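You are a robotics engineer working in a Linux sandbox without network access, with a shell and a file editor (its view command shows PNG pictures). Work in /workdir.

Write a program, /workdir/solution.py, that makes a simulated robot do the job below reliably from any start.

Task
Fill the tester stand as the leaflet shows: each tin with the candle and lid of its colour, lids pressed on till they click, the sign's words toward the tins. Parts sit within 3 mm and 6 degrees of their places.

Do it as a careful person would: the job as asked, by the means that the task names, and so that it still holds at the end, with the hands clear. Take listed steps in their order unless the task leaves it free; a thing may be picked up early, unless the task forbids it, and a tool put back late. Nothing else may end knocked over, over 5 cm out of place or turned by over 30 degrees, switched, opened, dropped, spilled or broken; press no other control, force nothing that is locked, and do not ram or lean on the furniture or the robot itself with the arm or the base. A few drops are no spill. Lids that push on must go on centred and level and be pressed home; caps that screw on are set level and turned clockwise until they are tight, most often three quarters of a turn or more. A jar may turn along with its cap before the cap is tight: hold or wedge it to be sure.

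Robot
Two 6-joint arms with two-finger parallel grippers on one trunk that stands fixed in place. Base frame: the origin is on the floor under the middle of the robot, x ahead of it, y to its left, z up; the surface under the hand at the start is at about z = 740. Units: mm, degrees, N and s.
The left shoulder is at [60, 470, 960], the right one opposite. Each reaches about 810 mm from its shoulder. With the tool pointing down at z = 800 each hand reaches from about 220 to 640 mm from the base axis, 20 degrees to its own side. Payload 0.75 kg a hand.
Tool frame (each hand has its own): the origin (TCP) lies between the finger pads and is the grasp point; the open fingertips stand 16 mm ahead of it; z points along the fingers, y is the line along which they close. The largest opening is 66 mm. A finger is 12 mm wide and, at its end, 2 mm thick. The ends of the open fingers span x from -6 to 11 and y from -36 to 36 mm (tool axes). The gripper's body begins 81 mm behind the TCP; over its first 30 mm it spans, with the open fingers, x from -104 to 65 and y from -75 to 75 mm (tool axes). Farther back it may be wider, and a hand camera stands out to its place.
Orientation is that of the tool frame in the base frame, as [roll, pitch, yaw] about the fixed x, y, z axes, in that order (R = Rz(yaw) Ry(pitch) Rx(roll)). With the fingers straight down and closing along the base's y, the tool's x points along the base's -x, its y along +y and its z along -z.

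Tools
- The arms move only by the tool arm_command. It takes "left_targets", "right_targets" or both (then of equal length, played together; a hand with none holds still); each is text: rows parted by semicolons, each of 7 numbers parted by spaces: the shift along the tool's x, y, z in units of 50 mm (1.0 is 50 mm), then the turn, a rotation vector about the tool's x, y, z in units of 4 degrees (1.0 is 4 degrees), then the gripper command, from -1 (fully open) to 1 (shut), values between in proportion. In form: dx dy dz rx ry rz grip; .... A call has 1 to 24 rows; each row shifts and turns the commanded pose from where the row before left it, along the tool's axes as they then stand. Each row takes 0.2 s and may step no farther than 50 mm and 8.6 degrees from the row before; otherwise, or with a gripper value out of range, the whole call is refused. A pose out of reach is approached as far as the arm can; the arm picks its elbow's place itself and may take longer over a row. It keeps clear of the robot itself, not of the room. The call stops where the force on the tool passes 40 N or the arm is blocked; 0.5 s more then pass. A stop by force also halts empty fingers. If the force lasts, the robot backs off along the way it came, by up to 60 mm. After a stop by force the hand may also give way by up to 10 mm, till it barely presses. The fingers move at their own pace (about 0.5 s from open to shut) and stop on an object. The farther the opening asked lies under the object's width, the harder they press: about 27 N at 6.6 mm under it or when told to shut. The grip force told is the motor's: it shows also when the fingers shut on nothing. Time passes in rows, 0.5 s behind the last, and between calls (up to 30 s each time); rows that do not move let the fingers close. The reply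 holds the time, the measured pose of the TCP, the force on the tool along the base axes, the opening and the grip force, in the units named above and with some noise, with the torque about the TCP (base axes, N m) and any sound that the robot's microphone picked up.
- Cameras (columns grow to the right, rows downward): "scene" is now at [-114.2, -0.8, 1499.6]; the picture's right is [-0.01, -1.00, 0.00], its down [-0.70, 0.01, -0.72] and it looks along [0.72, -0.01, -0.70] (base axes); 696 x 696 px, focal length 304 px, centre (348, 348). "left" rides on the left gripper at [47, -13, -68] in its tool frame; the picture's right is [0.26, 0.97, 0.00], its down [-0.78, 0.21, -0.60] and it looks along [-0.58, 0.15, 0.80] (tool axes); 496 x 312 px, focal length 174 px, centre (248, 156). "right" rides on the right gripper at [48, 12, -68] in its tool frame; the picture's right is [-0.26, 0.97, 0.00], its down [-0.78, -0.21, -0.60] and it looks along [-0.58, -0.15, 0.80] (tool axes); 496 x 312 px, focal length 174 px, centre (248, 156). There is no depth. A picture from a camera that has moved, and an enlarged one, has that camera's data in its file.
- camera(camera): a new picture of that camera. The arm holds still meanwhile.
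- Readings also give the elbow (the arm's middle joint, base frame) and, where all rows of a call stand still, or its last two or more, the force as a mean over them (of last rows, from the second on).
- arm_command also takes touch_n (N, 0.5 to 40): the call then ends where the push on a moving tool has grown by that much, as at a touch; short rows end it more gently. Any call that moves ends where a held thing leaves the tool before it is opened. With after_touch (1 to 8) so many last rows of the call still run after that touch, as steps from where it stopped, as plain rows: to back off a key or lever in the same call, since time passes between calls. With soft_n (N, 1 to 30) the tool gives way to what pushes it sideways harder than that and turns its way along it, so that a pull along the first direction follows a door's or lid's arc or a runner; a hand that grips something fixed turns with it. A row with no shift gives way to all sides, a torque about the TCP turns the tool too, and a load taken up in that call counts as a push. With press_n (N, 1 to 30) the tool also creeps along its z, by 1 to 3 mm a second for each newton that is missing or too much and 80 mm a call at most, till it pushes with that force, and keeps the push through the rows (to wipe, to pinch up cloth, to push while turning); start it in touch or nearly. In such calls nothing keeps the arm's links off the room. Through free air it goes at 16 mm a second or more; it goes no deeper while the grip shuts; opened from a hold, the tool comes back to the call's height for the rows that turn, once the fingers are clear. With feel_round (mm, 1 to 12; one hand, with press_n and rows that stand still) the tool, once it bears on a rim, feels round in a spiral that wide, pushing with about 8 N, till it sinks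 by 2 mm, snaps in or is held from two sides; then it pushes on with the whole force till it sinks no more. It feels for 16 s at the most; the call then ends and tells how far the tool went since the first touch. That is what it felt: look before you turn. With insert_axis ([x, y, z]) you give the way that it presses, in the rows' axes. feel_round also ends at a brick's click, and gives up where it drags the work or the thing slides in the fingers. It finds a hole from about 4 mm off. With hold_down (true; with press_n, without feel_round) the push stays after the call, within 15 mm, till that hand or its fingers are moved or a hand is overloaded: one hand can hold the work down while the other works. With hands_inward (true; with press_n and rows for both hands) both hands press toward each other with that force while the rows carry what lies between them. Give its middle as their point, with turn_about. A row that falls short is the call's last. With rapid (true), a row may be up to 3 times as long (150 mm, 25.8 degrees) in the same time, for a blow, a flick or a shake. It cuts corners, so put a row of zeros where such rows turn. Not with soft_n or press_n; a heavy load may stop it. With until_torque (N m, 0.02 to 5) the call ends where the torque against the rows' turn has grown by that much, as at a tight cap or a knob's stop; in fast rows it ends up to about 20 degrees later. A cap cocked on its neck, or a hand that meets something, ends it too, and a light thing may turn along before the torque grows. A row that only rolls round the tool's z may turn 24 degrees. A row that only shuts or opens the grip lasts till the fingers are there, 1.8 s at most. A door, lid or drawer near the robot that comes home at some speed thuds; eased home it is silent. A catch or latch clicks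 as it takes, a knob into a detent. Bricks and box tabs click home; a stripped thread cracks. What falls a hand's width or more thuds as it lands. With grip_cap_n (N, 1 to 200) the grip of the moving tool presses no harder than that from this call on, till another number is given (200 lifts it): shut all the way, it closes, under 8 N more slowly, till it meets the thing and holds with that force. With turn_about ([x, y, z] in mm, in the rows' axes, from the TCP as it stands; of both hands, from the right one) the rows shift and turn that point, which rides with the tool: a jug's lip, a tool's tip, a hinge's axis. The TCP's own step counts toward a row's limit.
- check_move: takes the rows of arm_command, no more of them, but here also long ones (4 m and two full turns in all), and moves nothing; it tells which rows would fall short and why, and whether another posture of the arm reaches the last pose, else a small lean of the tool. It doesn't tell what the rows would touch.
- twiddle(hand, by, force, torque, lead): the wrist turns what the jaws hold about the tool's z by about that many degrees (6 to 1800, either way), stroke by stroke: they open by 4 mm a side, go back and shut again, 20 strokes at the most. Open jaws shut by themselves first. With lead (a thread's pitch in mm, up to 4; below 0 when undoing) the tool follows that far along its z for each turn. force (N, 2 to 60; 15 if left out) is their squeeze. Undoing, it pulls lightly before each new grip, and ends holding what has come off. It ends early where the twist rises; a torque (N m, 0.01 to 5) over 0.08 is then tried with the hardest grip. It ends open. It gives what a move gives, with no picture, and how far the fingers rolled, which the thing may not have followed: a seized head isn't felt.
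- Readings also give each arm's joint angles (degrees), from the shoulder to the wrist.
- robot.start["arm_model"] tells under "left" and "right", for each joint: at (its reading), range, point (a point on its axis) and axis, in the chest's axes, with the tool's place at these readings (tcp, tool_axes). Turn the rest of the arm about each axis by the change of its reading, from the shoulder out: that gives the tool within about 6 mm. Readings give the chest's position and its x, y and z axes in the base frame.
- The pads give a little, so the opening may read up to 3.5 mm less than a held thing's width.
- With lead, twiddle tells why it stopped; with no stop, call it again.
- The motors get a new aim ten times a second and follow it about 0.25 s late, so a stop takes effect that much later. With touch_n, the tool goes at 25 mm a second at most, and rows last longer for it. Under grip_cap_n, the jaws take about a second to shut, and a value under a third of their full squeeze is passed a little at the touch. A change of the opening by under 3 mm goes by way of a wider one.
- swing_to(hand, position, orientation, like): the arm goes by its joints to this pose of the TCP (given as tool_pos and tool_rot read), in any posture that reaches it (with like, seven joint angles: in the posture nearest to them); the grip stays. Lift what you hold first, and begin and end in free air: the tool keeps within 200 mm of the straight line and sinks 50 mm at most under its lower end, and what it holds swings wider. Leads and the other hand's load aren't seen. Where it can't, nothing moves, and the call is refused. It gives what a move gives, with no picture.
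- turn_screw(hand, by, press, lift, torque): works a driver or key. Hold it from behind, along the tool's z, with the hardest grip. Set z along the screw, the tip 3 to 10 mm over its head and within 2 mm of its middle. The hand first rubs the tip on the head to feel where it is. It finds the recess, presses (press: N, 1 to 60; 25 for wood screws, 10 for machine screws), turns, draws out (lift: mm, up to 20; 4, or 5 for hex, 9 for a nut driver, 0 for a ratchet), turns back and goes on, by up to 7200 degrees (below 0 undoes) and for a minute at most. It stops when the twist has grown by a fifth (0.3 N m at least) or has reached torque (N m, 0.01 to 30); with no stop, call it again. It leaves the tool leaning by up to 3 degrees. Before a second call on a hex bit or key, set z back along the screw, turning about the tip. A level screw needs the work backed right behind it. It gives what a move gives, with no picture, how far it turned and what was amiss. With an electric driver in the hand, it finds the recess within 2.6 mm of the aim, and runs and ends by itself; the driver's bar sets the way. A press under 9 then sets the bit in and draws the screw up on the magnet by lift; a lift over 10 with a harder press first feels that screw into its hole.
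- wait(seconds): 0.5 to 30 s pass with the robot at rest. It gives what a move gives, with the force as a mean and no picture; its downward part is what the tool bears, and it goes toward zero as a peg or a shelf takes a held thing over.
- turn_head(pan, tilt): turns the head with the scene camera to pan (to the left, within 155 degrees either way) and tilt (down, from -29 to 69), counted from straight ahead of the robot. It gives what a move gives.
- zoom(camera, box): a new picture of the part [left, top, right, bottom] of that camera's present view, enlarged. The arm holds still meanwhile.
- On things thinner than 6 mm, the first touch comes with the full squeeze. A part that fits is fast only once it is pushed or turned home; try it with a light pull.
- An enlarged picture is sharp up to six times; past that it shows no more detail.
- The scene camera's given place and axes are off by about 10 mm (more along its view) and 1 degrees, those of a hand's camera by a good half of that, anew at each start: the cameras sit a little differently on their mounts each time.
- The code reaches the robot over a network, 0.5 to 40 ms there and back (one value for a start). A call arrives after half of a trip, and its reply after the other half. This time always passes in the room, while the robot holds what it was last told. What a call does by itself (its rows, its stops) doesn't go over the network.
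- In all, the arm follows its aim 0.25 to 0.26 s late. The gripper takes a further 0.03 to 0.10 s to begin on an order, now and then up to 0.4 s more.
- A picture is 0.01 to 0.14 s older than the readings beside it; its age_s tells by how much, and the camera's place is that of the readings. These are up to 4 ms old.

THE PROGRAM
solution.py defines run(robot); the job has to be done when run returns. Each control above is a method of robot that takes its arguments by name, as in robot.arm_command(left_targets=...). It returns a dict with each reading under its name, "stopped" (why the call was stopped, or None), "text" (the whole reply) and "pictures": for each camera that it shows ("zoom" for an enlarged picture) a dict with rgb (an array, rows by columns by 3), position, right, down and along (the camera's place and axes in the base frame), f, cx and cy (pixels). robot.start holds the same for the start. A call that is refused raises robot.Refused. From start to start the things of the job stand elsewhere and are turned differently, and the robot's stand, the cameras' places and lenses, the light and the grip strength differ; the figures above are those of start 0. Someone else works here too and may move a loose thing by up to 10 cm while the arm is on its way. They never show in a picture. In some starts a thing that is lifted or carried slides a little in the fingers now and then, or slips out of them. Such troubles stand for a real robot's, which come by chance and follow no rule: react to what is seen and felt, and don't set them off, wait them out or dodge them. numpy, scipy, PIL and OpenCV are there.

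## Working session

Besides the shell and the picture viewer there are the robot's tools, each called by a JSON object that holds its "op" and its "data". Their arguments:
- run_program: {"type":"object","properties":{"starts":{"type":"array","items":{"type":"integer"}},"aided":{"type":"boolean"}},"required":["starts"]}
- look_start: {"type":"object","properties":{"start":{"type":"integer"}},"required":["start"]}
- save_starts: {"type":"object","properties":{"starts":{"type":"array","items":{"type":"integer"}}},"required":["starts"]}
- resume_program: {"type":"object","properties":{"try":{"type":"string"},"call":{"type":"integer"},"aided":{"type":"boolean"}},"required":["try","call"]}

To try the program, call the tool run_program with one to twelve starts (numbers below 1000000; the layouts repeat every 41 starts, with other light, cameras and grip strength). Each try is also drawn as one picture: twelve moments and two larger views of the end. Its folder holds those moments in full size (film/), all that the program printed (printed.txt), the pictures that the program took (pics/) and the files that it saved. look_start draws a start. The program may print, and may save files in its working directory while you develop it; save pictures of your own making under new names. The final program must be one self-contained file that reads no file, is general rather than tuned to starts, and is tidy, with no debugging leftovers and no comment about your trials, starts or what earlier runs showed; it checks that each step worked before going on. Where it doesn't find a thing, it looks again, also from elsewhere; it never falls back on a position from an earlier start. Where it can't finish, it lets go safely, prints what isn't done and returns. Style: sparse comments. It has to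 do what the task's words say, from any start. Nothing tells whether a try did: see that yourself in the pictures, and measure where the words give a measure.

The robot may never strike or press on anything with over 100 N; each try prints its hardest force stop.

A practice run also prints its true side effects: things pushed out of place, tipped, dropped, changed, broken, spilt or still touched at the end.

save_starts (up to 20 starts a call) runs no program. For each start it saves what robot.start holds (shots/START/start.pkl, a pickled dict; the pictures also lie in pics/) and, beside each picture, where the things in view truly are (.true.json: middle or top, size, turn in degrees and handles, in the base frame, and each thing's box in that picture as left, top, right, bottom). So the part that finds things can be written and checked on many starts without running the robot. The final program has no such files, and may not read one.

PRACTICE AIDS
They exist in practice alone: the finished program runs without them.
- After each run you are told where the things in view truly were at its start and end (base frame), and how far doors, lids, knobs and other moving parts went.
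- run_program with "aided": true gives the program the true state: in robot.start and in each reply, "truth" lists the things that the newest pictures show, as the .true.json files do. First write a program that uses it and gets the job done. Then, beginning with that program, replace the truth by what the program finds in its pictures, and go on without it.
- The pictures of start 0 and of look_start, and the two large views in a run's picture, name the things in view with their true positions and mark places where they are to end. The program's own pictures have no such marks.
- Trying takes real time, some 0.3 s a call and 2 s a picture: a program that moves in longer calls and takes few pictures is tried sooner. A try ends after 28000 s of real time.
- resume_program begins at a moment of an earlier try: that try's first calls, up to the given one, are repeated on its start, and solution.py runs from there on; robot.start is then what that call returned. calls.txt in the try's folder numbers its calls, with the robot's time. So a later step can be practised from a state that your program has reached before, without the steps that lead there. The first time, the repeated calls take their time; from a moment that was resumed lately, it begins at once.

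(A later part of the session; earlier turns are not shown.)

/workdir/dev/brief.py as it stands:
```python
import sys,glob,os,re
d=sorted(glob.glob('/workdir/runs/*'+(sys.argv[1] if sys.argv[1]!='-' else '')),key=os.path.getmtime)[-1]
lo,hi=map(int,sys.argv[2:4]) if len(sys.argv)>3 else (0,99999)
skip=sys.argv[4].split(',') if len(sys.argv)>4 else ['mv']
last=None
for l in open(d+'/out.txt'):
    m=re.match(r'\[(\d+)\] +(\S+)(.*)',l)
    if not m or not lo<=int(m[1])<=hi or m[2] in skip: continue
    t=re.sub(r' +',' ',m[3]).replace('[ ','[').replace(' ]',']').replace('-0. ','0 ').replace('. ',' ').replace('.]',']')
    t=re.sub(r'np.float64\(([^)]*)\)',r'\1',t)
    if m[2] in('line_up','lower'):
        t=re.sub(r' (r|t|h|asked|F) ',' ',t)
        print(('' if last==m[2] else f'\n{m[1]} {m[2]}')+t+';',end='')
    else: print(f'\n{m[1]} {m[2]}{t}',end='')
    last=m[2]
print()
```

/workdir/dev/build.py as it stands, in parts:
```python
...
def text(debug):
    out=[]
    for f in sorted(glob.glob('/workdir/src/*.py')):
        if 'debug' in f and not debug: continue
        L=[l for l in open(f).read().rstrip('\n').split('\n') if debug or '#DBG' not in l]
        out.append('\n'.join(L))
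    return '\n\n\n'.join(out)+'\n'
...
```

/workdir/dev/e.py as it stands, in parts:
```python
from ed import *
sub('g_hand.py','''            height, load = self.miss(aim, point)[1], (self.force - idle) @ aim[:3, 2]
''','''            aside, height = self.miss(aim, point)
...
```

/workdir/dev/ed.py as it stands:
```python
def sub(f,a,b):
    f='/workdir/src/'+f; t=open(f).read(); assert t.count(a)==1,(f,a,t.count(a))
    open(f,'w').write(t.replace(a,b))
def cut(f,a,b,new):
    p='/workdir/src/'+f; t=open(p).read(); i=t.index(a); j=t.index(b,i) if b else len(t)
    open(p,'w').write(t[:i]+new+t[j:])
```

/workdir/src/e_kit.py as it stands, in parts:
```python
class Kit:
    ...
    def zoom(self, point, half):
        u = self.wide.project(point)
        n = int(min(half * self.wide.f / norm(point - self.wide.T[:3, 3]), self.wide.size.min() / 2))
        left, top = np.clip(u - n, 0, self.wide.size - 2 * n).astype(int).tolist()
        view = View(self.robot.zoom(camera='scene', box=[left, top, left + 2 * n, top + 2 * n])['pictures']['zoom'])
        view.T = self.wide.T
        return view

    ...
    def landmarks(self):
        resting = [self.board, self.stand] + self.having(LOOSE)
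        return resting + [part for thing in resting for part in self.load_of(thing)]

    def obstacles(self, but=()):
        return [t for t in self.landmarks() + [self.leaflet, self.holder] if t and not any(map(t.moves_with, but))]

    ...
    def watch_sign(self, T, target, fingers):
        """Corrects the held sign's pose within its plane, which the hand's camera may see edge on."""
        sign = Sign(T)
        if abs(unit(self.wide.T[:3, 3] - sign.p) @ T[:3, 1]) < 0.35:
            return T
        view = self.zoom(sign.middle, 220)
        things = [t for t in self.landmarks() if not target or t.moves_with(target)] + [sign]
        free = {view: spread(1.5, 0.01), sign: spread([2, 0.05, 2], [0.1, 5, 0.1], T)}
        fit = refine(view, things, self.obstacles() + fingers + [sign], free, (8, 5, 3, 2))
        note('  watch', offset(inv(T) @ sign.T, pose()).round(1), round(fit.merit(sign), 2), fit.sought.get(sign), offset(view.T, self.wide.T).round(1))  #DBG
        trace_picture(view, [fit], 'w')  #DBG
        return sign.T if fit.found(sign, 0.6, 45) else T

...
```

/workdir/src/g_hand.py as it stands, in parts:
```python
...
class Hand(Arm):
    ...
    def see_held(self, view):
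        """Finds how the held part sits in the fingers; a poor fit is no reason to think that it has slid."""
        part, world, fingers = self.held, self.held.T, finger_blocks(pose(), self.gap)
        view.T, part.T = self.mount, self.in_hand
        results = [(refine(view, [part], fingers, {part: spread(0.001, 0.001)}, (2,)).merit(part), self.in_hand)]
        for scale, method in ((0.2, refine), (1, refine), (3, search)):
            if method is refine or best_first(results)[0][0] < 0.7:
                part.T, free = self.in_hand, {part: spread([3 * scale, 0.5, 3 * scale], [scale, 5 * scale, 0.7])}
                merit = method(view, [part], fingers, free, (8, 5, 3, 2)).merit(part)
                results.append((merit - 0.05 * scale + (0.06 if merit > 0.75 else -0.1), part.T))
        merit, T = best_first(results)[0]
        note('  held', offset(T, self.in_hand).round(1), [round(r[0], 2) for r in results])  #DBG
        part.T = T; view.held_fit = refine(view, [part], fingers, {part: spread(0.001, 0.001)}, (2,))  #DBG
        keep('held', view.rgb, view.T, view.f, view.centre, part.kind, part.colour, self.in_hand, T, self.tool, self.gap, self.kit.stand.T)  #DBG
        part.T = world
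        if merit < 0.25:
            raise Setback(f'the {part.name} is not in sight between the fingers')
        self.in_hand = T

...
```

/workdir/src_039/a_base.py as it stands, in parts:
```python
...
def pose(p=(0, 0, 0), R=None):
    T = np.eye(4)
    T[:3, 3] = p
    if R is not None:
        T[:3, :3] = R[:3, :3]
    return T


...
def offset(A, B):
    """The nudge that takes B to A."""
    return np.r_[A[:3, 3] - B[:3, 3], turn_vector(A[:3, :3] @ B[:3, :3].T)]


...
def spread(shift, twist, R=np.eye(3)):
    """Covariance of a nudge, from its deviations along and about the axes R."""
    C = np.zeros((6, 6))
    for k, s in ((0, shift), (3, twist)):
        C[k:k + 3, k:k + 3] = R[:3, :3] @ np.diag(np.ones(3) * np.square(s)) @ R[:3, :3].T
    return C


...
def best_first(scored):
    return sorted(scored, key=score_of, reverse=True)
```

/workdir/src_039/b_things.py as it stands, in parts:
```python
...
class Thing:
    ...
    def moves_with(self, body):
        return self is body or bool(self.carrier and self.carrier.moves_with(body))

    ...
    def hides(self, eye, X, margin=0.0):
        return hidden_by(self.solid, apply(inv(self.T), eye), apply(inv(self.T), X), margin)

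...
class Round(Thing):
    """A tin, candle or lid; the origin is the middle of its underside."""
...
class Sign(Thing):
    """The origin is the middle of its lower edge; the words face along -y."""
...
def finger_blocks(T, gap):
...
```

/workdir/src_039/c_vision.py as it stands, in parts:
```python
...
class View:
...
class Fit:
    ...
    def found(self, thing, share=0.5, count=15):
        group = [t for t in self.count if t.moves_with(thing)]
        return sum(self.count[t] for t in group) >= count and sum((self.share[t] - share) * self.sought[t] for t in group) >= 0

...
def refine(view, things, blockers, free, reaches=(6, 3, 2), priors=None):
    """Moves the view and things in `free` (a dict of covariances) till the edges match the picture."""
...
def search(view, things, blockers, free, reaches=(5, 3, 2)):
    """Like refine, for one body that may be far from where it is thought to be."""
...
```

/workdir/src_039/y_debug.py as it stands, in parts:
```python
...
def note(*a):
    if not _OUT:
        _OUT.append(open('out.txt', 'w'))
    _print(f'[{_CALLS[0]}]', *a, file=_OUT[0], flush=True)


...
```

{"op": "run_program", "data": {"starts": [87,85,91,102,67,82], "aided": true}}

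```text
start 87: the program ran to its end; ended at 56 s after 50 calls; force stops 0; side effects: none; picture: runs/041_start87/film.png
truly, at the start (base frame, mm): tester stand middle [490.0, -20.0, 761.0], turned -90.0 degrees; pink tester tin middle [585.0, 229.0, 767.0], turned 81.0 degrees; pink tester candle middle [499.0, 193.0, 764.0], turned 52.0 degrees; purple tester tin middle [371.0, 163.0, 767.0], turned 121.0 degrees; purple tester candle middle [663.0, 367.0, 755.0], turned 90.0 degrees; green tester tin middle [389.0, -22.0, 767.0], turned 149.0 degrees; green tester candle middle [510.0, -183.0, 764.0], turned 162.0 degrees; scent sign middle [415.0, -188.0, 786.0], turned -90.0 degrees; pink tester lid middle [296.0, -60.0, 746.0], turned -90.0 degrees; purple tester lid middle [586.0, -142.0, 755.0], turned 81.0 degrees; green tester lid middle [613.0, -319.0, 751.0], turned -152.0 degrees; grey kit board middle [465.0, -20.0, 752.0], turned -90.0 degrees
truly, at the end (base frame, mm): tester stand middle [490.0, -20.0, 761.0], turned -90.0 degrees; pink tester tin middle [585.0, 229.0, 767.0], turned 81.0 degrees; pink tester candle middle [499.0, 193.0, 764.0], turned 52.0 degrees; purple tester tin middle [371.0, 163.0, 767.0], turned 121.0 degrees; purple tester candle middle [663.0, 367.0, 755.0], turned 90.0 degrees; green tester tin middle [389.0, -22.0, 767.0], turned 149.0 degrees; green tester candle middle [510.0, -183.0, 764.0], turned 162.0 degrees; scent sign middle [526.0, -19.0, 794.0], turned -90.0 degrees; pink tester lid middle [296.0, -60.0, 746.0], turned -90.0 degrees; purple tester lid middle [586.0, -142.0, 755.0], turned 81.0 degrees; green tester lid middle [613.0, -319.0, 751.0], turned -152.0 degrees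; brown shipping carton left bottom flap middle [340.0, -710.0, 749.0], turned to 0.0 degrees (shut 90.0, open 0.0); brown shipping carton front bottom flap middle [336.0, -745.0, 742.0], turned to 0.0 degrees (shut 90.0, open 0.0); brown shipping carton left wall middle [430.0, -710.0, 749.0], turned to 2.0 degrees (shut 90.0, open 0.0); purple t-shirt middle [515.0, 652.0, 773.0], its own corners (two of the hem, then the upper outer ends) [[489.0, 608.0, 775.0], [480.0, 631.0, 741.0], [522.0, 692.0, 741.0], [540.0, 535.0, 751.0]], the middle of its top edge [578.0, 645.0, 742.0], 18% lying open; brown shipping carton left top flap middle [520.0, -710.0, 749.0], turned to 0.0 degrees (shut 90.0, open 0.0)
truly, parts that move: brown shipping carton left bottom flap turns from 90 (shut) to 0 (open) degrees: 0 at the start, 0 to 0 on the way, 0 at the end; brown shipping carton front bottom flap turns from 90 (shut) to 0 (open) degrees: 0 at the start, 0 to 0 on the way, 0 at the end; brown shipping carton left wall turns from 90 (shut) to 0 (open) degrees: 2 at the start, 2 to 2 on the way, 2 at the end; brown shipping carton left top flap turns from 90 (shut) to 0 (open) degrees: 0 at the start, 0 to 0 on the way, 0 at the end
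Not in place: pink tin, purple tin, green tin, pink candle, purple candle, green candle, pink lid, purple lid, green lid

start 85: the program ran to its end; ended at 62 s after 55 calls; force stops 0; side effects: none; picture: runs/041_start85/film.png
truly, at the start (base frame, mm): tester stand middle [540.0, -20.0, 761.0], turned -90.0 degrees; pink tester tin middle [417.0, 79.0, 767.0], turned -77.0 degrees; pink tester candle middle [334.0, 160.0, 755.0], turned 7.0 degrees; purple tester tin middle [633.0, -95.0, 767.0], turned 173.0 degrees; purple tester candle middle [610.0, 289.0, 764.0], turned -165.0 degrees; green tester tin middle [639.0, 194.0, 767.0], turned 148.0 degrees; green tester candle middle [502.0, 309.0, 760.0], turned -132.0 degrees; scent sign middle [465.0, -188.0, 786.0], turned -90.0 degrees; pink tester lid middle [448.0, -383.0, 746.0], turned -102.0 degrees; purple tester lid middle [435.0, -43.0, 755.0], turned 35.0 degrees; green tester lid middle [371.0, -157.0, 752.0], turned 75.0 degrees; grey kit board middle [515.0, -20.0, 752.0], turned -90.0 degrees
truly, at the end (base frame, mm): tester stand middle [540.0, -20.0, 761.0], turned -90.0 degrees; pink tester tin middle [417.0, 79.0, 767.0], turned -77.0 degrees; pink tester candle middle [334.0, 160.0, 755.0], turned 7.0 degrees; purple tester tin middle [633.0, -95.0, 767.0], turned 173.0 degrees; purple tester candle middle [610.0, 289.0, 764.0], turned -165.0 degrees; green tester tin middle [639.0, 194.0, 767.0], turned 148.0 degrees; green tester candle middle [502.0, 309.0, 760.0], turned -132.0 degrees; scent sign middle [574.0, -19.0, 794.0], turned -90.0 degrees; pink tester lid middle [448.0, -383.0, 746.0], turned -102.0 degrees; purple tester lid middle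 [435.0, -43.0, 755.0], turned 35.0 degrees; green tester lid middle [371.0, -157.0, 752.0], turned 75.0 degrees; brown shipping carton left bottom flap middle [390.0, -710.0, 749.0], turned to 0.0 degrees (shut 90.0, open 0.0); brown shipping carton front bottom flap middle [386.0, -745.0, 742.0], turned to 0.0 degrees (shut 90.0, open 0.0); brown shipping carton left wall middle [480.0, -710.0, 749.0], turned to 2.0 degrees (shut 90.0, open 0.0); purple t-shirt middle [565.0, 652.0, 773.0], its own corners (two of the hem, then the upper outer ends) [[539.0, 608.0, 775.0], [530.0, 631.0, 741.0], [572.0, 692.0, 741.0], [589.0, 535.0, 751.0]], the middle of its top edge [628.0, 646.0, 742.0], 18% lying open; brown shipping carton left top flap middle [570.0, -710.0, 749.0], turned to 0.0 degrees (shut 90.0, open 0.0)
truly, parts that move: brown shipping carton left bottom flap turns from 90 (shut) to 0 (open) degrees: 0 at the start, 0 to 0 on the way, 0 at the end; brown shipping carton front bottom flap turns from 90 (shut) to 0 (open) degrees: 0 at the start, 0 to 0 on the way, 0 at the end; brown shipping carton left wall turns from 90 (shut) to 0 (open) degrees: 2 at the start, 2 to 2 on the way, 2 at the end; brown shipping carton left top flap turns from 90 (shut) to 0 (open) degrees: 0 at the start, 0 to 0 on the way, 0 at the end
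Not in place: pink tin, purple tin, green tin, pink candle, purple candle, green candle, pink lid, purple lid, green lid

start 91: the program ran to its end; ended at 64 s after 51 calls; force stops 0; side effects: none; picture: runs/041_start91/film.png
truly, at the start (base frame, mm): tester stand middle [418.0, 83.0, 761.0], turned 88.0 degrees; pink tester tin middle [608.0, 11.0, 764.0], turned 1.0 degrees; pink tester candle middle [334.0, 329.0, 762.0], turned -169.0 degrees; purple tester tin middle [560.0, 140.0, 767.0], turned -167.0 degrees; purple tester candle middle [541.0, 420.0, 760.0], turned -32.0 degrees; green tester tin middle [482.0, 309.0, 767.0], turned 53.0 degrees; green tester candle middle [576.0, 298.0, 764.0], turned -3.0 degrees; scent sign middle [413.0, -75.0, 786.0], turned -91.0 degrees; pink tester lid middle [553.0, -295.0, 746.0], turned 5.0 degrees; purple tester lid middle [527.0, -129.0, 755.0], turned -78.0 degrees; green tester lid middle [385.0, -162.0, 755.0], turned -37.0 degrees; grey kit board middle [467.0, 92.0, 752.0], turned -91.0 degrees
truly, at the end (base frame, mm): tester stand middle [418.0, 83.0, 761.0], turned 88.0 degrees; pink tester tin middle [608.0, 11.0, 764.0], turned 1.0 degrees; pink tester candle middle [334.0, 329.0, 762.0], turned -169.0 degrees; purple tester tin middle [560.0, 141.0, 767.0], turned -167.0 degrees; purple tester candle middle [541.0, 420.0, 760.0], turned -32.0 degrees; green tester tin middle [482.0, 309.0, 767.0], turned 53.0 degrees; green tester candle middle [576.0, 298.0, 764.0], turned -3.0 degrees; scent sign middle [381.0, 84.0, 794.0], turned 88.0 degrees; pink tester lid middle [553.0, -295.0, 746.0], turned 5.0 degrees; purple tester lid middle [527.0, -129.0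, 755.0], turned -78.0 degrees; green tester lid middle [385.0, -162.0, 755.0], turned -37.0 degrees; brown shipping carton left bottom flap middle [340.0, -660.0, 749.0], turned to 0.0 degrees (shut 90.0, open 0.0); brown shipping carton front bottom flap middle [336.0, -695.0, 742.0], turned to 0.0 degrees (shut 90.0, open 0.0); brown shipping carton left wall middle [430.0, -660.0, 749.0], turned to 2.0 degrees (shut 90.0, open 0.0); brown shipping carton middle [430.0, -695.0, 742.0], turned -90.0 degrees; purple t-shirt middle [515.0, 702.0, 773.0], its own corners (two of the hem, then the upper outer ends) [[489.0, 658.0, 775.0], [480.0, 681.0, 741.0], [522.0, 742.0, 741.0], [540.0, 585.0, 751.0]], the middle of its top edge [578.0, 695.0, 742.0], 18% lying open
truly, parts that move: brown shipping carton left bottom flap turns from 90 (shut) to 0 (open) degrees: 0 at the start, 0 to 0 on the way, 0 at the end; brown shipping carton front bottom flap turns from 90 (shut) to 0 (open) degrees: 0 at the start, 0 to 0 on the way, 0 at the end; brown shipping carton left wall turns from 90 (shut) to 0 (open) degrees: 2 at the start, 2 to 2 on the way, 2 at the end; brown shipping carton left top flap turns from 90 (shut) to 0 (open) degrees: 0 at the start, 0 to 0 on the way, 0 at the end
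Not in place: pink tin, purple tin, green tin, pink candle, purple candle, green candle, pink lid, purple lid, green lid

start 102: the program ran to its end; ended at 125 s after 103 calls; force stops 0; side effects: none; picture: runs/041_start102/film.png
truly, at the start (base frame, mm): tester stand middle [550.0, -8.0, 761.0], turned 21.0 degrees; pink tester tin middle [657.0, 158.0, 764.0], turned 179.0 degrees; pink tester candle middle [625.0, 287.0, 764.0], turned 33.0 degrees; purple tester tin middle [361.0, 218.0, 763.0], turned 131.0 degrees; purple tester candle middle [495.0, 456.0, 755.0], turned -120.0 degrees; green tester tin middle [525.0, 263.0, 767.0], turned 103.0 degrees; green tester candle middle [336.0, 59.0, 755.0], turned -175.0 degrees; scent sign middle [465.0, -138.0, 786.0], turned -90.0 degrees; pink tester lid middle [469.0, -211.0, 755.0], turned -178.0 degrees; purple tester lid middle [536.0, 132.0, 755.0], turned -140.0 degrees; green tester lid middle [516.0, -366.0, 746.0], turned -150.0 degrees; grey kit board middle [515.0, 30.0, 752.0], turned -90.0 degrees
truly, at the end (base frame, mm): tester stand middle [550.0, -8.0, 761.0], turned 21.0 degrees; pink tester tin middle [657.0, 158.0, 764.0], turned 179.0 degrees; pink tester candle middle [625.0, 287.0, 764.0], turned 33.0 degrees; purple tester tin middle [361.0, 218.0, 763.0], turned 131.0 degrees; purple tester candle middle [495.0, 456.0, 755.0], turned -120.0 degrees; green tester tin middle [525.0, 263.0, 767.0], turned 103.0 degrees; green tester candle middle [336.0, 59.0, 755.0], turned -175.0 degrees; scent sign middle [537.0, 26.0, 794.0], turned 22.0 degrees; pink tester lid middle [469.0, -211.0, 755.0], turned -178.0 degrees; purple tester lid middle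 [536.0, 132.0, 755.0], turned -140.0 degrees; green tester lid middle [516.0, -366.0, 746.0], turned -150.0 degrees; brown shipping carton left bottom flap middle [390.0, -660.0, 749.0], turned to 0.0 degrees (shut 90.0, open 0.0); brown shipping carton front bottom flap middle [386.0, -695.0, 742.0], turned to 0.0 degrees (shut 90.0, open 0.0); brown shipping carton left wall middle [480.0, -660.0, 749.0], turned to 2.0 degrees (shut 90.0, open 0.0); brown shipping carton middle [480.0, -695.0, 742.0], turned -90.0 degrees; purple t-shirt middle [565.0, 702.0, 773.0], its own corners (two of the hem, then the upper outer ends) [[539.0, 658.0, 775.0], [530.0, 681.0, 741.0], [572.0, 742.0, 741.0], [590.0, 585.0, 751.0]], the middle of its top edge [628.0, 695.0, 742.0], 18% lying open
truly, parts that move: brown shipping carton left bottom flap turns from 90 (shut) to 0 (open) degrees: 0 at the start, 0 to 0 on the way, 0 at the end; brown shipping carton front bottom flap turns from 90 (shut) to 0 (open) degrees: 0 at the start, 0 to 0 on the way, 0 at the end; brown shipping carton left wall turns from 90 (shut) to 0 (open) degrees: 2 at the start, 2 to 2 on the way, 2 at the end; brown shipping carton left top flap turns from 90 (shut) to 0 (open) degrees: 0 at the start, 0 to 0 on the way, 0 at the end
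Not in place: pink tin, purple tin, green tin, pink candle, purple candle, green candle, pink lid, purple lid, green lid

start 67: the program ran to its end; ended at 66 s after 51 calls; force stops 0; side effects: none; picture: runs/041_start67/film.png
truly, at the start (base frame, mm): tester stand middle [526.0, 24.0, 761.0], turned 89.0 degrees; pink tester tin middle [410.0, 340.0, 758.0], turned -148.0 degrees; pink tester candle middle [528.0, 196.0, 764.0], turned 152.0 degrees; purple tester tin middle [321.0, 42.0, 764.0], turned 3.0 degrees; purple tester candle middle [394.0, 134.0, 764.0], turned -62.0 degrees; green tester tin middle [297.0, 326.0, 758.0], turned 30.0 degrees; green tester candle middle [292.0, 181.0, 755.0], turned 93.0 degrees; scent sign middle [415.0, -188.0, 786.0], turned -90.0 degrees; pink tester lid middle [555.0, -181.0, 755.0], turned 3.0 degrees; purple tester lid middle [319.0, -45.0, 752.0], turned 160.0 degrees; green tester lid middle [577.0, -349.0, 751.0], turned 85.0 degrees; grey kit board middle [465.0, -20.0, 752.0], turned -90.0 degrees
truly, at the end (base frame, mm): tester stand middle [526.0, 24.0, 761.0], turned 89.0 degrees; pink tester tin middle [410.0, 340.0, 758.0], turned -148.0 degrees; pink tester candle middle [528.0, 196.0, 764.0], turned 152.0 degrees; purple tester tin middle [321.0, 42.0, 764.0], turned 3.0 degrees; purple tester candle middle [394.0, 134.0, 764.0], turned -62.0 degrees; green tester tin middle [297.0, 326.0, 758.0], turned 30.0 degrees; green tester candle middle [292.0, 181.0, 755.0], turned 93.0 degrees; scent sign middle [490.0, 25.0, 794.0], turned 89.0 degrees; pink tester lid middle [555.0, -181.0, 755.0], turned 3.0 degrees; purple tester lid middle [319.0, -45.0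, 752.0], turned 160.0 degrees; green tester lid middle [577.0, -349.0, 751.0], turned 84.0 degrees; brown shipping carton left bottom flap middle [340.0, -710.0, 749.0], turned to 0.0 degrees (shut 90.0, open 0.0); brown shipping carton left wall middle [430.0, -710.0, 749.0], turned to 2.0 degrees (shut 90.0, open 0.0); brown shipping carton front bottom flap middle [336.0, -745.0, 742.0], turned to 0.0 degrees (shut 90.0, open 0.0); purple t-shirt middle [515.0, 652.0, 773.0], its own corners (two of the hem, then the upper outer ends) [[489.0, 608.0, 775.0], [480.0, 631.0, 741.0], [522.0, 692.0, 741.0], [540.0, 535.0, 751.0]], the middle of its top edge [578.0, 645.0, 742.0], 18% lying open; brown shipping carton middle [430.0, -745.0, 742.0], turned -90.0 degrees
truly, parts that move: brown shipping carton left bottom flap turns from 90 (shut) to 0 (open) degrees: 0 at the start, 0 to 0 on the way, 0 at the end; brown shipping carton front bottom flap turns from 90 (shut) to 0 (open) degrees: 0 at the start, 0 to 0 on the way, 0 at the end; brown shipping carton left wall turns from 90 (shut) to 0 (open) degrees: 2 at the start, 2 to 2 on the way, 2 at the end
Not in place: pink tin, purple tin, green tin, pink candle, purple candle, green candle, pink lid, purple lid, green lid

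start 82: the program ran to its end; ended at 59 s after 51 calls; force stops 0; side effects: none; picture: runs/041_start82/film.png
truly, at the start (base frame, mm): tester stand middle [540.0, -70.0, 761.0], turned -90.0 degrees; pink tester tin middle [573.0, 108.0, 767.0], turned 111.0 degrees; pink tester candle middle [408.0, 17.0, 764.0], turned -32.0 degrees; purple tester tin middle [362.0, -82.0, 763.0], turned -15.0 degrees; purple tester candle middle [550.0, 195.0, 764.0], turned -101.0 degrees; green tester tin middle [446.0, 189.0, 767.0], turned 72.0 degrees; green tester candle middle [444.0, -95.0, 764.0], turned 9.0 degrees; scent sign middle [465.0, -238.0, 786.0], turned -90.0 degrees; pink tester lid middle [388.0, -218.0, 755.0], turned 96.0 degrees; purple tester lid middle [643.0, -244.0, 755.0], turned 69.0 degrees; green tester lid middle [623.0, -404.0, 751.0], turned 121.0 degrees; grey kit board middle [515.0, -70.0, 752.0], turned -90.0 degrees
truly, at the end (base frame, mm): tester stand middle [540.0, -70.0, 761.0], turned -90.0 degrees; pink tester tin middle [573.0, 108.0, 767.0], turned 111.0 degrees; pink tester candle middle [408.0, 17.0, 764.0], turned -32.0 degrees; purple tester tin middle [362.0, -82.0, 763.0], turned -15.0 degrees; purple tester candle middle [550.0, 195.0, 764.0], turned -101.0 degrees; green tester tin middle [446.0, 189.0, 767.0], turned 72.0 degrees; green tester candle middle [444.0, -95.0, 764.0], turned 9.0 degrees; scent sign middle [576.0, -69.0, 794.0], turned -90.0 degrees; pink tester lid middle [388.0, -218.0, 755.0], turned 96.0 degrees; purple tester lid middle [643.0, -244.0, 755.0], turned 69.0 degrees; green tester lid middle [623.0, -404.0, 751.0], turned 121.0 degrees; brown shipping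 carton left bottom flap middle [390.0, -760.0, 749.0], turned to 0.0 degrees (shut 90.0, open 0.0); purple t-shirt middle [565.0, 602.0, 773.0], its own corners (two of the hem, then the upper outer ends) [[539.0, 558.0, 775.0], [530.0, 581.0, 741.0], [572.0, 642.0, 741.0], [590.0, 485.0, 751.0]], the middle of its top edge [628.0, 595.0, 742.0], 18% lying open; brown shipping carton front bottom flap middle [386.0, -795.0, 742.0], turned to 0.0 degrees (shut 90.0, open 0.0); brown shipping carton left wall middle [480.0, -760.0, 749.0], turned to 2.0 degrees (shut 90.0, open 0.0); brown shipping carton middle [480.0, -795.0, 742.0], turned -90.0 degrees
truly, parts that move: brown shipping carton left bottom flap turns from 90 (shut) to 0 (open) degrees: 0 at the start, 0 to 0 on the way, 0 at the end; brown shipping carton front bottom flap turns from 90 (shut) to 0 (open) degrees: 0 at the start, 0 to 0 on the way, 0 at the end; brown shipping carton left wall turns from 90 (shut) to 0 (open) degrees: 2 at the start, 2 to 2 on the way, 2 at the end
Not in place: pink tin, purple tin, green tin, pink candle, purple candle, green candle, pink lid, purple lid, green lid
```

```bash
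cd /workdir/dev; for s in 87 85 91 102 67 82; do echo == $s; python3 brief.py 041_start$s 20 110 survey,like,line_up,askew,inspect,mv,look,'!!' | cut -c1-150; done
```

```text
== 87

24 gripped 2.8 [-0.25 0 0.08]
26 held [-0.1 0.1 0.2 0 -0.1 0.4] [0.71, 0.81, 0.78]
27 watch [0.5 0 2.4 0.1 0 0] 0.91 91 [-0.2 0.1 0.3 0 0 0]
27 PUT sign True
29 held [0.8 -0.1 3.6 -0.1 0.1 0.2] [0.74, 0.58, 0.78]
30 watch [2.7 0 2.2 0.1 -0.1 0] 0.93 99 [0.2 -0.6 -0.4 0 0 0]
32 held [-0.7 0 2.9 -0.2 1.6 0.1] [0.32, 0.63, 0.76]
33 watch [2.2 0 2 0.1 1.6 0] 0.89 98 [0.3 -0.9 -0.4 0 0 0]
35 lower -0.9 0.6 11.9 13.9 1.8; 0.5 0.2 11.2 8.4 3.4; -1.1 -0.3 2.3 4.9 1.0; -0.2 -0.1 -0.5 -1.2 2.4; 1.2 -0.2 -0.8 -4.7 5.7;
40 lowered -0.8 
44 CHECK sign True [0.3 0 0]
== 85

24 gripped 2.7 [-0.32 0 -1.59]
26 held [0.4 -0.6 0 0.1 0 -0.2] [0.22, 0.95, 0.91]
27 watch [-0.1 0 0.8 0.2 0.2 0] 0.89 98 [-0.1 0 0.3 0 0 -0]
27 PUT sign True
29 held [0.4 0.1 0.2 0 -0.5 0.2] [0.84, 0.98, 0.93]
30 watch [1.6 0 0.1 0.1 -0.5 0] 0.92 99 [0.2 -0.8 -0.3 0 0 0]
32 held [-0.5 0.2 0.2 0 0.2 0.3] [0.78, 0.91, 0.88]
33 watch [0.5 0 0 0.2 0.2 0] 0.89 98 [0.4 -0.7 -0.3 0 0 0]
39 lower 0.3 0.5 12.0 11.2 0.2; -0.2 -0.1 8.0 7.7 0.4; 0.6 -0.1 5.9 4.2 -1.3; 0.2 -0.5 0.8 0.7 0.0; 0.8 0.0 0.4 -2.8 2.7; 1.7 0.6 0.1 -6.3 5.8;
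45 lowered 0.1 
49 CHECK sign True [1.1 -0.4 2.9]
== 91

22 gripped 3.3 [0.61 0 0.93]
24 held [0.3 -0.3 0 0 -0.4 0.2] [0.81, 0.93, 0.89]
25 watch [1.5 0 1.5 0 -0.7 0] 0.59 84 [-0.4 0 0.6 0 0 -0]
25 PUT sign True
28 held [0.1 0.2 -0.1 0 -0.3 0.2] [0.7, 0.91, 0.88]
29 watch [-0.5 0 0.5 -0.1 0.1 0] 0.92 75 [-0.8 -0.1 -0.2 0 0 -0]
31 held [-0.2 -0.1 -0.1 0 0 0] [0.85, 0.9, 0.86]
32 watch [0 0 0.1 0 0 0] 0.92 75 [-1 -0.6 -0.2 0 0 -0]
35 lower -0.8 0.3 12.8 14.0 -0.5; 0.6 -0.7 9.1 9.3 -0.8; -0.2 -0.4 4.7 5.6 -0.1; 0.8 -0.2 2.8 1.2 -0.1; 0.5 -0.5 0.6 -2.3 3.3; 0.8 -0.4 0.5 -5.8 11.9;
41 lowered 0.5 
45 CHECK sign True [0.3 0 0]
== 102

25 gripped 3.2 [-1.73 0 -4.79]
27 held [0 0.1 -0.2 0.1 0.1 -0.2] [0.76, 0.81, 0.78]
28 watch [0.1 0 1 0.1 0.2 0] 0.95 83 [-0.1 0.1 0.2 0 0 -0]
28 PUT sign False
31 held [1 0.4 0.2 0 0.6 0.4] [0.38, 0.64, 0.57, 0.5]
32 watch [-3.4 0 0.4 0 -0.7 0] 0.43 77 [-0.2 0.1 0.1 0 0 -0]
34 held [-0.2 -0.1 3.8 -0.1 -0.3 -0.1] [0.74, 0.63, 0.77]
35 watch [-2.5 0 0.8 0 -1 0] 0.42 76 [-0.1 0.1 0.1 0 0 0]
47 held [0 0 0.1 0 0 0] [0.78, 0.83, 0.79]
48 watch [-2.1 0 0.7 0 -1 0] 0.42 76 [-0.1 0.1 0.1 0 0 0]
54 lower 1.4 -0.4 14.4 13.3 2.4; 1.5 -0.2 11.3 9.8 2.3; 1.2 0.0 7.5 6.3 2.9; 1.5 -0.2 4.2 2.8 8.7; 2.7 -0.2 3.8 0.7 -0.9; 3.2 -0.5 3.6 -2.8 8.8;
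60 lowered 3.6 
63 PICK sign right 40
76 gripped 2.9 [0.62 0 0.1]
78 held [-0.4 0.4 -0.1 -0.2 -0.4 0.9] [0.6, 0.93, 0.9]
79 watch [-0.4 0 0.6 -0.1 1.2 0] 0.86 97 [0 0.1 0.1 0 0 0]
79 PUT sign True
82 held [0.4 0.1 -0.1 -0.2 -0.8 -0.2] [0.79, 0.91, 0.86]
84 held [0 0.1 -0.2 -0.1 -0.2 -0.1] [0.85, 0.92, 0.9]
89 lower 0.8 0.0 12.7 11.0 2.0; 1.3 0.3 11.8 7.5 9.7;
93 felt [0.18 0.3 -0] 0.9544817688218359
93 lowered 1.0 
97 CHECK sign True [0 0 0]
== 67

23 gripped 3.1 [-0.68 0 -0.88]
25 held [-0.7 0 0 0 0.4 0.4] [0.78, 0.96, 0.92]
26 watch [-0.3 0 0.9 0.1 -0.6 -0] 0.91 87 [-0.3 0 0.3 0 0 -0]
26 PUT sign True
29 held [0.2 0 0.1 0.2 0.5 -0.1] [0.84, 0.9, 0.83]
30 watch [-0.4 0 -0.8 -0.1 -0.5 0] 0.95 91 [-2.4 0.1 -0.1 0 0 0]
32 held [-0.5 -0.1 0 0 0.5 0] [0.74, 0.9, 0.85]
33 watch [-0.3 0 0.3 -0.1 -0.5 0] 0.91 92 [-2.2 0.2 -0.2 0 0 0]
36 lower 1.4 -0.3 14.2 12.6 0.6; 1.4 -0.0 12.8 9.1 1.5; 2.0 -0.2 12.8 5.6 6.0;
41 felt [0.02 -0.76 0] 0.13419719053308654
41 lowered 0.1 
45 CHECK sign True [0.2 -0.2 0.1]
== 82

24 gripped 3.0 [-0.53 0 0.27]
26 held [-0.7 0.1 0 0 0.4 0.4] [0.8, 0.93, 0.89]
27 watch [-0.7 0 0.8 0.1 0.8 0] 0.79 106 [0 0 -0.1 0 0 -0]
27 PUT sign True
29 held [0.7 0 0 0.1 -0.5 -0] [0.81, 0.96, 0.91]
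30 watch [0.2 0 -1.1 0.1 -0.8 0] 0.67 107 [0.1 -1 -0.5 0 0 -0]
32 held [-0.5 -0.1 -0.1 0 0.2 0.2] [0.79, 0.94, 0.9]
33 watch [0.5 0 -0.7 0 0.3 0] 0.46 107 [0.2 -0.9 -0.6 0 0 -0]
36 lower -0.2 0.5 13.6 12.9 -0.2; -0.0 0.3 9.2 9.4 -0.8; -0.1 -0.2 4.9 5.7 1.0; 0.6 0.6 2.6 1.4 0.1; 0.9 0.7 0.3 -2.1 2.2; 1.4 0.8 0.1 -5.6 6.5;
42 lowered 0.1 
46 CHECK sign True [0.3 -0.1 0]
```

```bash
cd /workdir/dev; cat > t50.py <<'E'
import sys,glob,pickle,numpy as np,build,os
os.chdir('/tmp')
exec(build.text(True))
def recs(f):
    with open(f,'rb') as h:
        while True:
            try: yield pickle.load(h)
            except EOFError: return
class Backdrop(Block):
    def covers(self, eye, X, margin):
        return self.hides(eye, eye + 3 * (X - eye), margin)
def see(view,part,in_hand,fingers,smooth):
    part.T=in_hand
    results = [(refine(view, [part], fingers, {part: spread(0.001, 0.001)}, (2,)).merit(part), in_hand)]
    for scale, method in ((0.2, refine), (1, refine), (3, search)):
        if method is refine or best_first(results)[0][0] < 0.7:
            part.T, free = in_hand, {part: spread([3 * scale, 0.5, 3 * scale], [scale, 5 * scale, 0.7])}
            merit = method(view, [part], fingers, free, (8, 5, 3, 2)).merit(part)
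            results.append((merit - 0.05 * scale + (np.interp(merit,(0.65,0.85),(-0.1,0.06)) if smooth else 0.06 if merit > 0.75 else -0.1), part.T))
    m,T=best_first(results)[0]
    return offset(T,in_hand)[[0,2,4]].round(1),[round(float(r[0]),2) for r in results]
n=0
for f in sorted(sum([glob.glob(f'/workdir/runs/{r}_start*/held.pkl') for r in sys.argv[2:]],[])):
    for call,rgb,T,fo,c,kind,col,ih,T2,tool,gap,st in recs(f):
        if (kind=='sign')!=(sys.argv[1]=='s'): continue
        v=View(dict(rgb=rgb,right=T[:3,0],down=T[:3,1],along=T[:3,2],position=T[:3,3],f=fo,cx=c[0]+.5,cy=c[1]+.5))
        p=Sign(ih) if kind=='sign' else Round(kind,col,ih); fb=finger_blocks(pose(),gap)
        a=see(v,p,ih,fb,0); b=see(v,p,ih,[Backdrop(x.T,x.solid) for x in fb] if kind=='sign' else fb,1); n+=1
        if kind!='sign' and np.abs(a[0]-b[0]).max()<0.8: continue
        if max(np.abs(a[0]).max(),np.abs(b[0]).max())>1.5 or max(b[1])<0.75: print(f.split('/')[-2],call,kind,*a,'|',*b)
print(n)
E
PYTHONPATH=. python3 t50.py s 039 040 041; PYTHONPATH=. python3 t50.py r 039
```

```text
Traceback (most recent call last):
  File "/workdir/dev/t50.py", line 3, in <module>
    exec(build.text(True))
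    ~~~~^^^^^^^^^^^^^^^^^^
  File "<string>", line 9, in <module>
ModuleNotFoundError: No module named 'cv2'
Traceback (most recent call last):
  File "/workdir/dev/t50.py", line 3, in <module>
    exec(build.text(True))
    ~~~~^^^^^^^^^^^^^^^^^^
  File "<string>", line 9, in <module>
ModuleNotFoundError: No module named 'cv2'
```

```bash
cd /workdir/dev; python3 brief.py 041_start102 12 62 survey,like,mv | cut -c1-190; python3 - <<'E'
import cv2,glob,numpy as np
ims=[]
for s,ks in ((102,(28,32,35,48)),(82,(27,30,33)),(67,(33,))):
    for k in ks:
        im=cv2.imread(f'/workdir/runs/041_start{s}/v{k:04d}_w.jpg'); h,w=im.shape[:2]; im=im[h//3:2*h//3,w//3:2*w//3]; ims.append(cv2.resize(im,(400,400),interpolation=cv2.INTER_CUBIC))
cv2.imwrite('m.png',np.vstack([np.hstack(ims[:4]),np.hstack(ims[4:])]))
E
```

```text
12 PICK sign right 10
15 look r [-0.2 0.4 0.7 0 0.1 -0.1] 315 0.95 sign [0.2 -0.6 0 0 0 -0.1] 65 0.89
15 inspect sign [0 0 0 0 0 0] [0.85, 0.77] z 751.0 tilt 0.0
17 look r [0.1 0.1 0 0 0 -0] 324 0.94 sign [0 0.4 0 0 0 0] 73 0.91
17 inspect sign [0 0.1 0 0 0 0] [0.85, 0.77] z 751.0 tilt 0.0
17 line_up 0.9 -0.7 5.2; -0.2 -0.7 -0.5; -0.2 -0.7 26.2; 1.2 0.6 20.6; -2.5 0.0 12.1; -1.4 0.1 5.4; -1.5 0.9 -1.7; -1.4 0.2 -5.0;
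24 look r [-0.3 -0.2 -0.3 0 0 0] 344 0.93 sign [0 0.1 0 0 0 -0.1] 106 0.93
24 inspect sign [0 0 0 0 0 0] [0.85, 0.77] z 751.0 tilt 0.0
25 gripped 3.2 [-1.73 0 -4.79]
27 held [0 0.1 -0.2 0.1 0.1 -0.2] [0.76, 0.81, 0.78]
27 look r [0.1 -0.1 0.4 0 0 0.1] 51 0.89
28 watch [0.1 0 1 0.1 0.2 0] 0.95 83 [-0.1 0.1 0.2 0 0 -0]
28 PUT sign False
31 held [1 0.4 0.2 0 0.6 0.4] [0.38, 0.64, 0.57, 0.5]
31 look r [-0.6 -0.2 0.1 0.1 0.1 0.1] 39 0.93
32 watch [-3.4 0 0.4 0 -0.7 0] 0.43 77 [-0.2 0.1 0.1 0 0 -0]
34 held [-0.2 -0.1 3.8 -0.1 -0.3 -0.1] [0.74, 0.63, 0.77]
34 look r [-0.7 -1.3 -0.3 0.1 0 0] 28 1.0
35 watch [-2.5 0 0.8 0 -1 0] 0.42 76 [-0.1 0.1 0.1 0 0 0]
35 askew [-0.03 0.01 0.16]
35 line_up -0.6 -0.1 4.2; -0.0 -0.4 2.2; 1.5 -0.1 1.0; 1.1 0.1 -0.5; 1.1 0.2 -0.3; 1.0 0.4 -0.2; 0.1 0.3 1.8; 0.1 0.2 1.8; 0.6 0.0 1.6;
47 held [0 0 0.1 0 0 0] [0.78, 0.83, 0.79]
47 look r [-0.7 -0.3 -0.1 0.1 0.1 0.1] 30 0.94
48 watch [-2.1 0 0.7 0 -1 0] 0.42 76 [-0.1 0.1 0.1 0 0 0]
48 askew [-0.24 0.06 0.29]
48 line_up -1.2 -0.2 8.5; -0.3 -0.1 4.8; 0.6 0.1 2.0; 1.0 0.1 1.2; 1.4 0.0 0.7; 0.9 0.1 0.8;
54 lower 1.4 -0.4 14.4 13.3 2.4; 1.5 -0.2 11.3 9.8 2.3; 1.2 0.0 7.5 6.3 2.9; 1.5 -0.2 4.2 2.8 8.7; 2.7 -0.2 3.8 0.7 -0.9; 3.2 -0.5 3.6 -2.8 8.8;
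60 lowered 3.6 
```

View /workdir/dev/m.png

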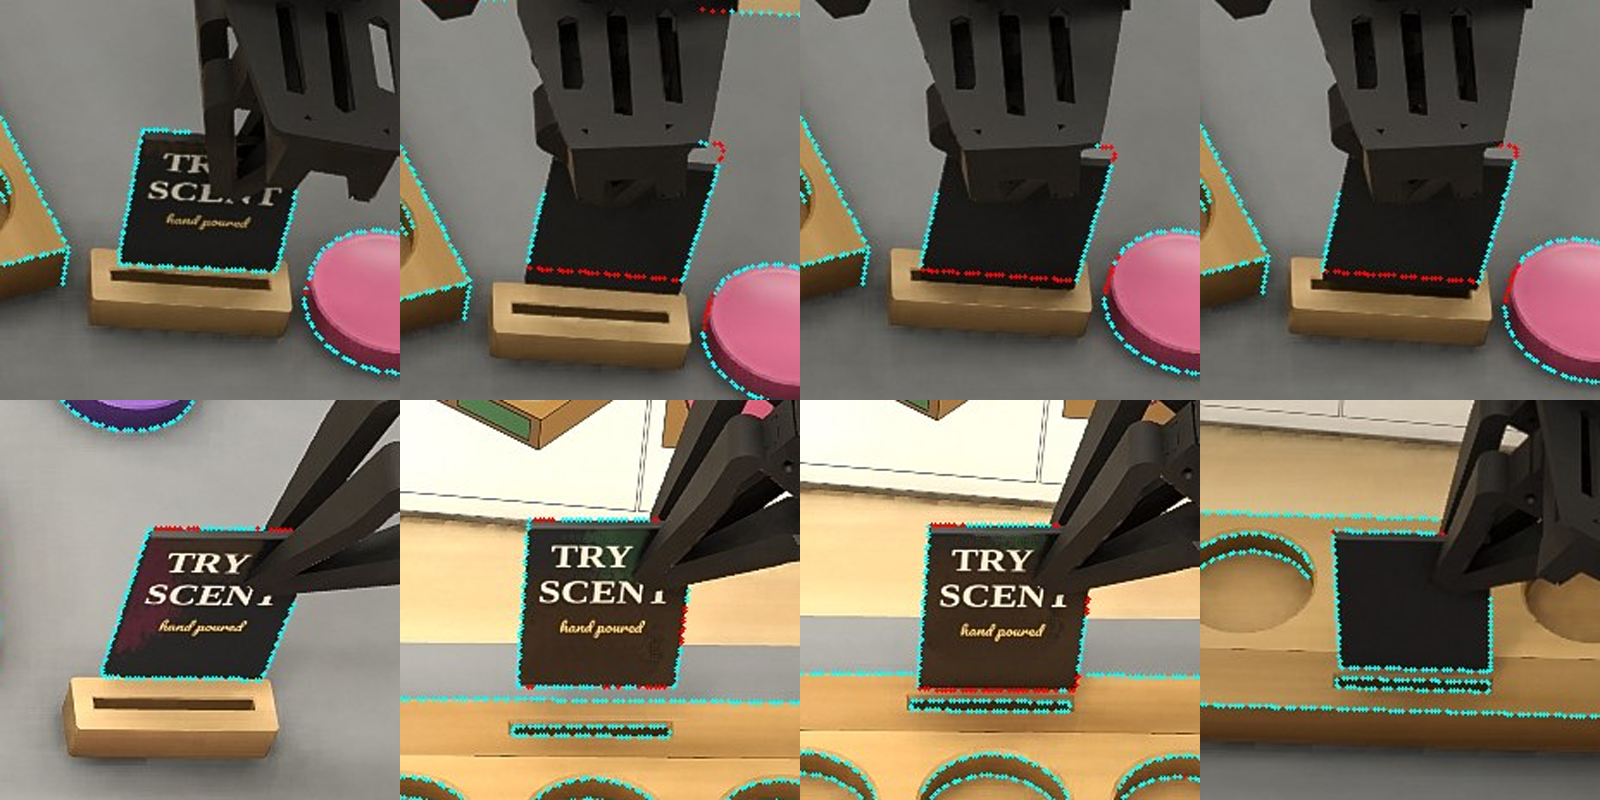

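```bash
cd /workdir/dev; python3 t50.py s 039 040 041; python3 t50.py r 039
```

```text
039_start102 344 sign [-1.8 -0.8  0.4] [0.76, 0.82, 0.89] | [-1.8 -0.7  0.6] [0.81, 0.82, 0.93]
039_start85 334 sign [4.2 0.2 3.4] [0.49, 0.83, 0.95] | [4.2 0.2 3.4] [0.47, 0.78, 0.95]
039_start87 302 sign [ 1.3 -0.1  2.9] [0.35, 0.63, 0.79] | [0.3 0.  0.4] [0.38, 0.88, 0.86]
039_start87 306 sign [ 2.3  1.8 -0.3] [0.73, 0.63, 0.76] | [ 2.3  1.6 -0.2] [0.76, 0.76, 0.8]
039_start87 318 sign [ 9.1 -3.5  9.7] [0.21, 0.54, 0.59, 0.66] | [ 4.  -4.2  6.3] [0.23, 0.62, 0.82]
039_start87 363 sign [ 0.4 -0.3  0.5] [0.23, 0.81, 0.78] | [ 0.4 -0.3  0.5] [0.2, 0.74, 0.73]
039_start89 297 sign [ 2.3  0.3 -0.3] [0.7, 0.6, 0.78] | [ 2.3  0.4 -0.1] [0.79, 0.79, 0.89]
039_start93 293 sign [-0.2 -1.8 -0.2] [0.86, 0.91, 0.92] | [-0.3 -0.1  0.2] [0.88, 0.93, 0.91]
040_start44 28 sign [-2.3  0.9 -0.2] [0.08, 0.83, 0.9] | [-2.3  1.  -0.2] [0.08, 0.78, 0.91]
040_start87 26 sign [2.  5.  1.3] [0.45, 0.63, 0.59, 0.72] | [1.8 2.5 0.1] [0.54, 0.75, 0.86]
040_start91 24 sign [-1.3 -0.6 -1.9] [0.73, 0.63, 0.8] | [-1.3 -0.6 -1.8] [0.72, 0.7, 0.74]
041_start102 34 sign [-0.2  3.8 -0.3] [0.74, 0.63, 0.77] | [0.1 0.2 0.3] [0.81, 0.82, 0.78]
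041_start87 29 sign [0.8 3.6 0.1] [0.74, 0.58, 0.78] | [ 0.8  3.3 -0.1] [0.84, 0.78, 0.88]
041_start87 32 sign [-0.7  2.9  1.6] [0.32, 0.63, 0.76] | [-0.7  0.2  0.8] [0.36, 0.91, 0.88]
72
297
```

```bash
cd /workdir/dev; sed -i 's/a=see(v,p,ih,fb,0)/a=see(v,p,ih,fb,1)/' t50.py; python3 t50.py s 039 040 041
```

```text
039_start102 344 sign [-1.8 -0.8  0.4] [0.76, 0.76, 0.89] | [-1.8 -0.7  0.6] [0.81, 0.82, 0.93]
039_start85 334 sign [4.2 0.2 3.4] [0.49, 0.78, 0.95] | [4.2 0.2 3.4] [0.47, 0.78, 0.95]
039_start87 302 sign [ 1.3 -0.1  2.9] [0.35, 0.71, 0.74] | [0.3 0.  0.4] [0.38, 0.88, 0.86]
039_start87 306 sign [0. 0. 0.] [0.73, 0.7, 0.68] | [ 2.3  1.6 -0.2] [0.76, 0.76, 0.8]
039_start87 318 sign [ 3.9 -4.3  6.1] [0.21, 0.55, 0.66, 0.58] | [ 4.  -4.2  6.3] [0.23, 0.62, 0.82]
039_start87 363 sign [ 0.4 -0.3  0.5] [0.23, 0.74, 0.71] | [ 0.4 -0.3  0.5] [0.2, 0.74, 0.73]
039_start89 297 sign [ 2.3  0.3 -0.3] [0.7, 0.65, 0.71] | [ 2.3  0.4 -0.1] [0.79, 0.79, 0.89]
039_start93 293 sign [-0.2 -1.8 -0.2] [0.86, 0.91, 0.92] | [-0.3 -0.1  0.2] [0.88, 0.93, 0.91]
040_start44 28 sign [-2.3  0.9 -0.2] [0.08, 0.77, 0.9] | [-2.3  1.  -0.2] [0.08, 0.78, 0.91]
040_start87 26 sign [-0.5 -0.   0.1] [0.45, 0.7, 0.66, 0.69] | [1.8 2.5 0.1] [0.54, 0.75, 0.86]
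040_start91 24 sign [-1.3 -0.6 -1.9] [0.73, 0.7, 0.76] | [-1.3 -0.6 -1.8] [0.72, 0.7, 0.74]
041_start87 29 sign [0. 0. 0.] [0.74, 0.61, 0.72] | [ 0.8  3.3 -0.1] [0.84, 0.78, 0.88]
72
```

```bash
cd /workdir/dev; python3 - <<'E'
from ed import *
cut('e_kit.py','        view = self.zoom(sign.middle, 220)',"        note('  watch'",'''        view, blockers = self.zoom(sign.middle, 220), self.obstacles() + fingers + [sign]
        refine(view, [t for t in self.landmarks() if not target or t.moves_with(target)], blockers, {view: spread(1.5, 0.01)})
        fit = search(view, [sign], blockers, {sign: spread([3, 0.05, 5], [0.1, 5, 0.1], T)})
''')
sub('e_kit.py','fit.found(sign, 0.6, 45)','fit.found(sign, 0.45, 45)')
sub('g_hand.py','(0.06 if merit > 0.75 else -0.1)','np.interp(merit, (0.65, 0.85), (-0.1, 0.06))')
E
sed -n 112,128p ../src/e_kit.py; python3 build.py only.py
```

```text
        self.find_standing()

    def watch_sign(self, T, target, fingers):
        """Corrects the held sign's pose within its plane, which the hand's camera may see edge on."""
        sign = Sign(T)
        if abs(unit(self.wide.T[:3, 3] - sign.p) @ T[:3, 1]) < 0.35:
            return T
        view, blockers = self.zoom(sign.middle, 220), self.obstacles() + fingers + [sign]
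        refine(view, [t for t in self.landmarks() if not target or t.moves_with(target)], blockers, {view: spread(1.5, 0.01)})
        fit = search(view, [sign], blockers, {sign: spread([3, 0.05, 5], [0.1, 5, 0.1], T)})
        note('  watch', offset(inv(T) @ sign.T, pose()).round(1), round(fit.merit(sign), 2), fit.sought.get(sign), offset(view.T, self.wide.T).round(1))  #DBG
        trace_picture(view, [fit], 'w')  #DBG
        return sign.T if fit.found(sign, 0.45, 45) else T

    def find_standing(self):
        """Looks in the scene camera's picture for lost parts that stand on the board or the table."""
        for least in (0.55, 0.38):
1983 lines
```

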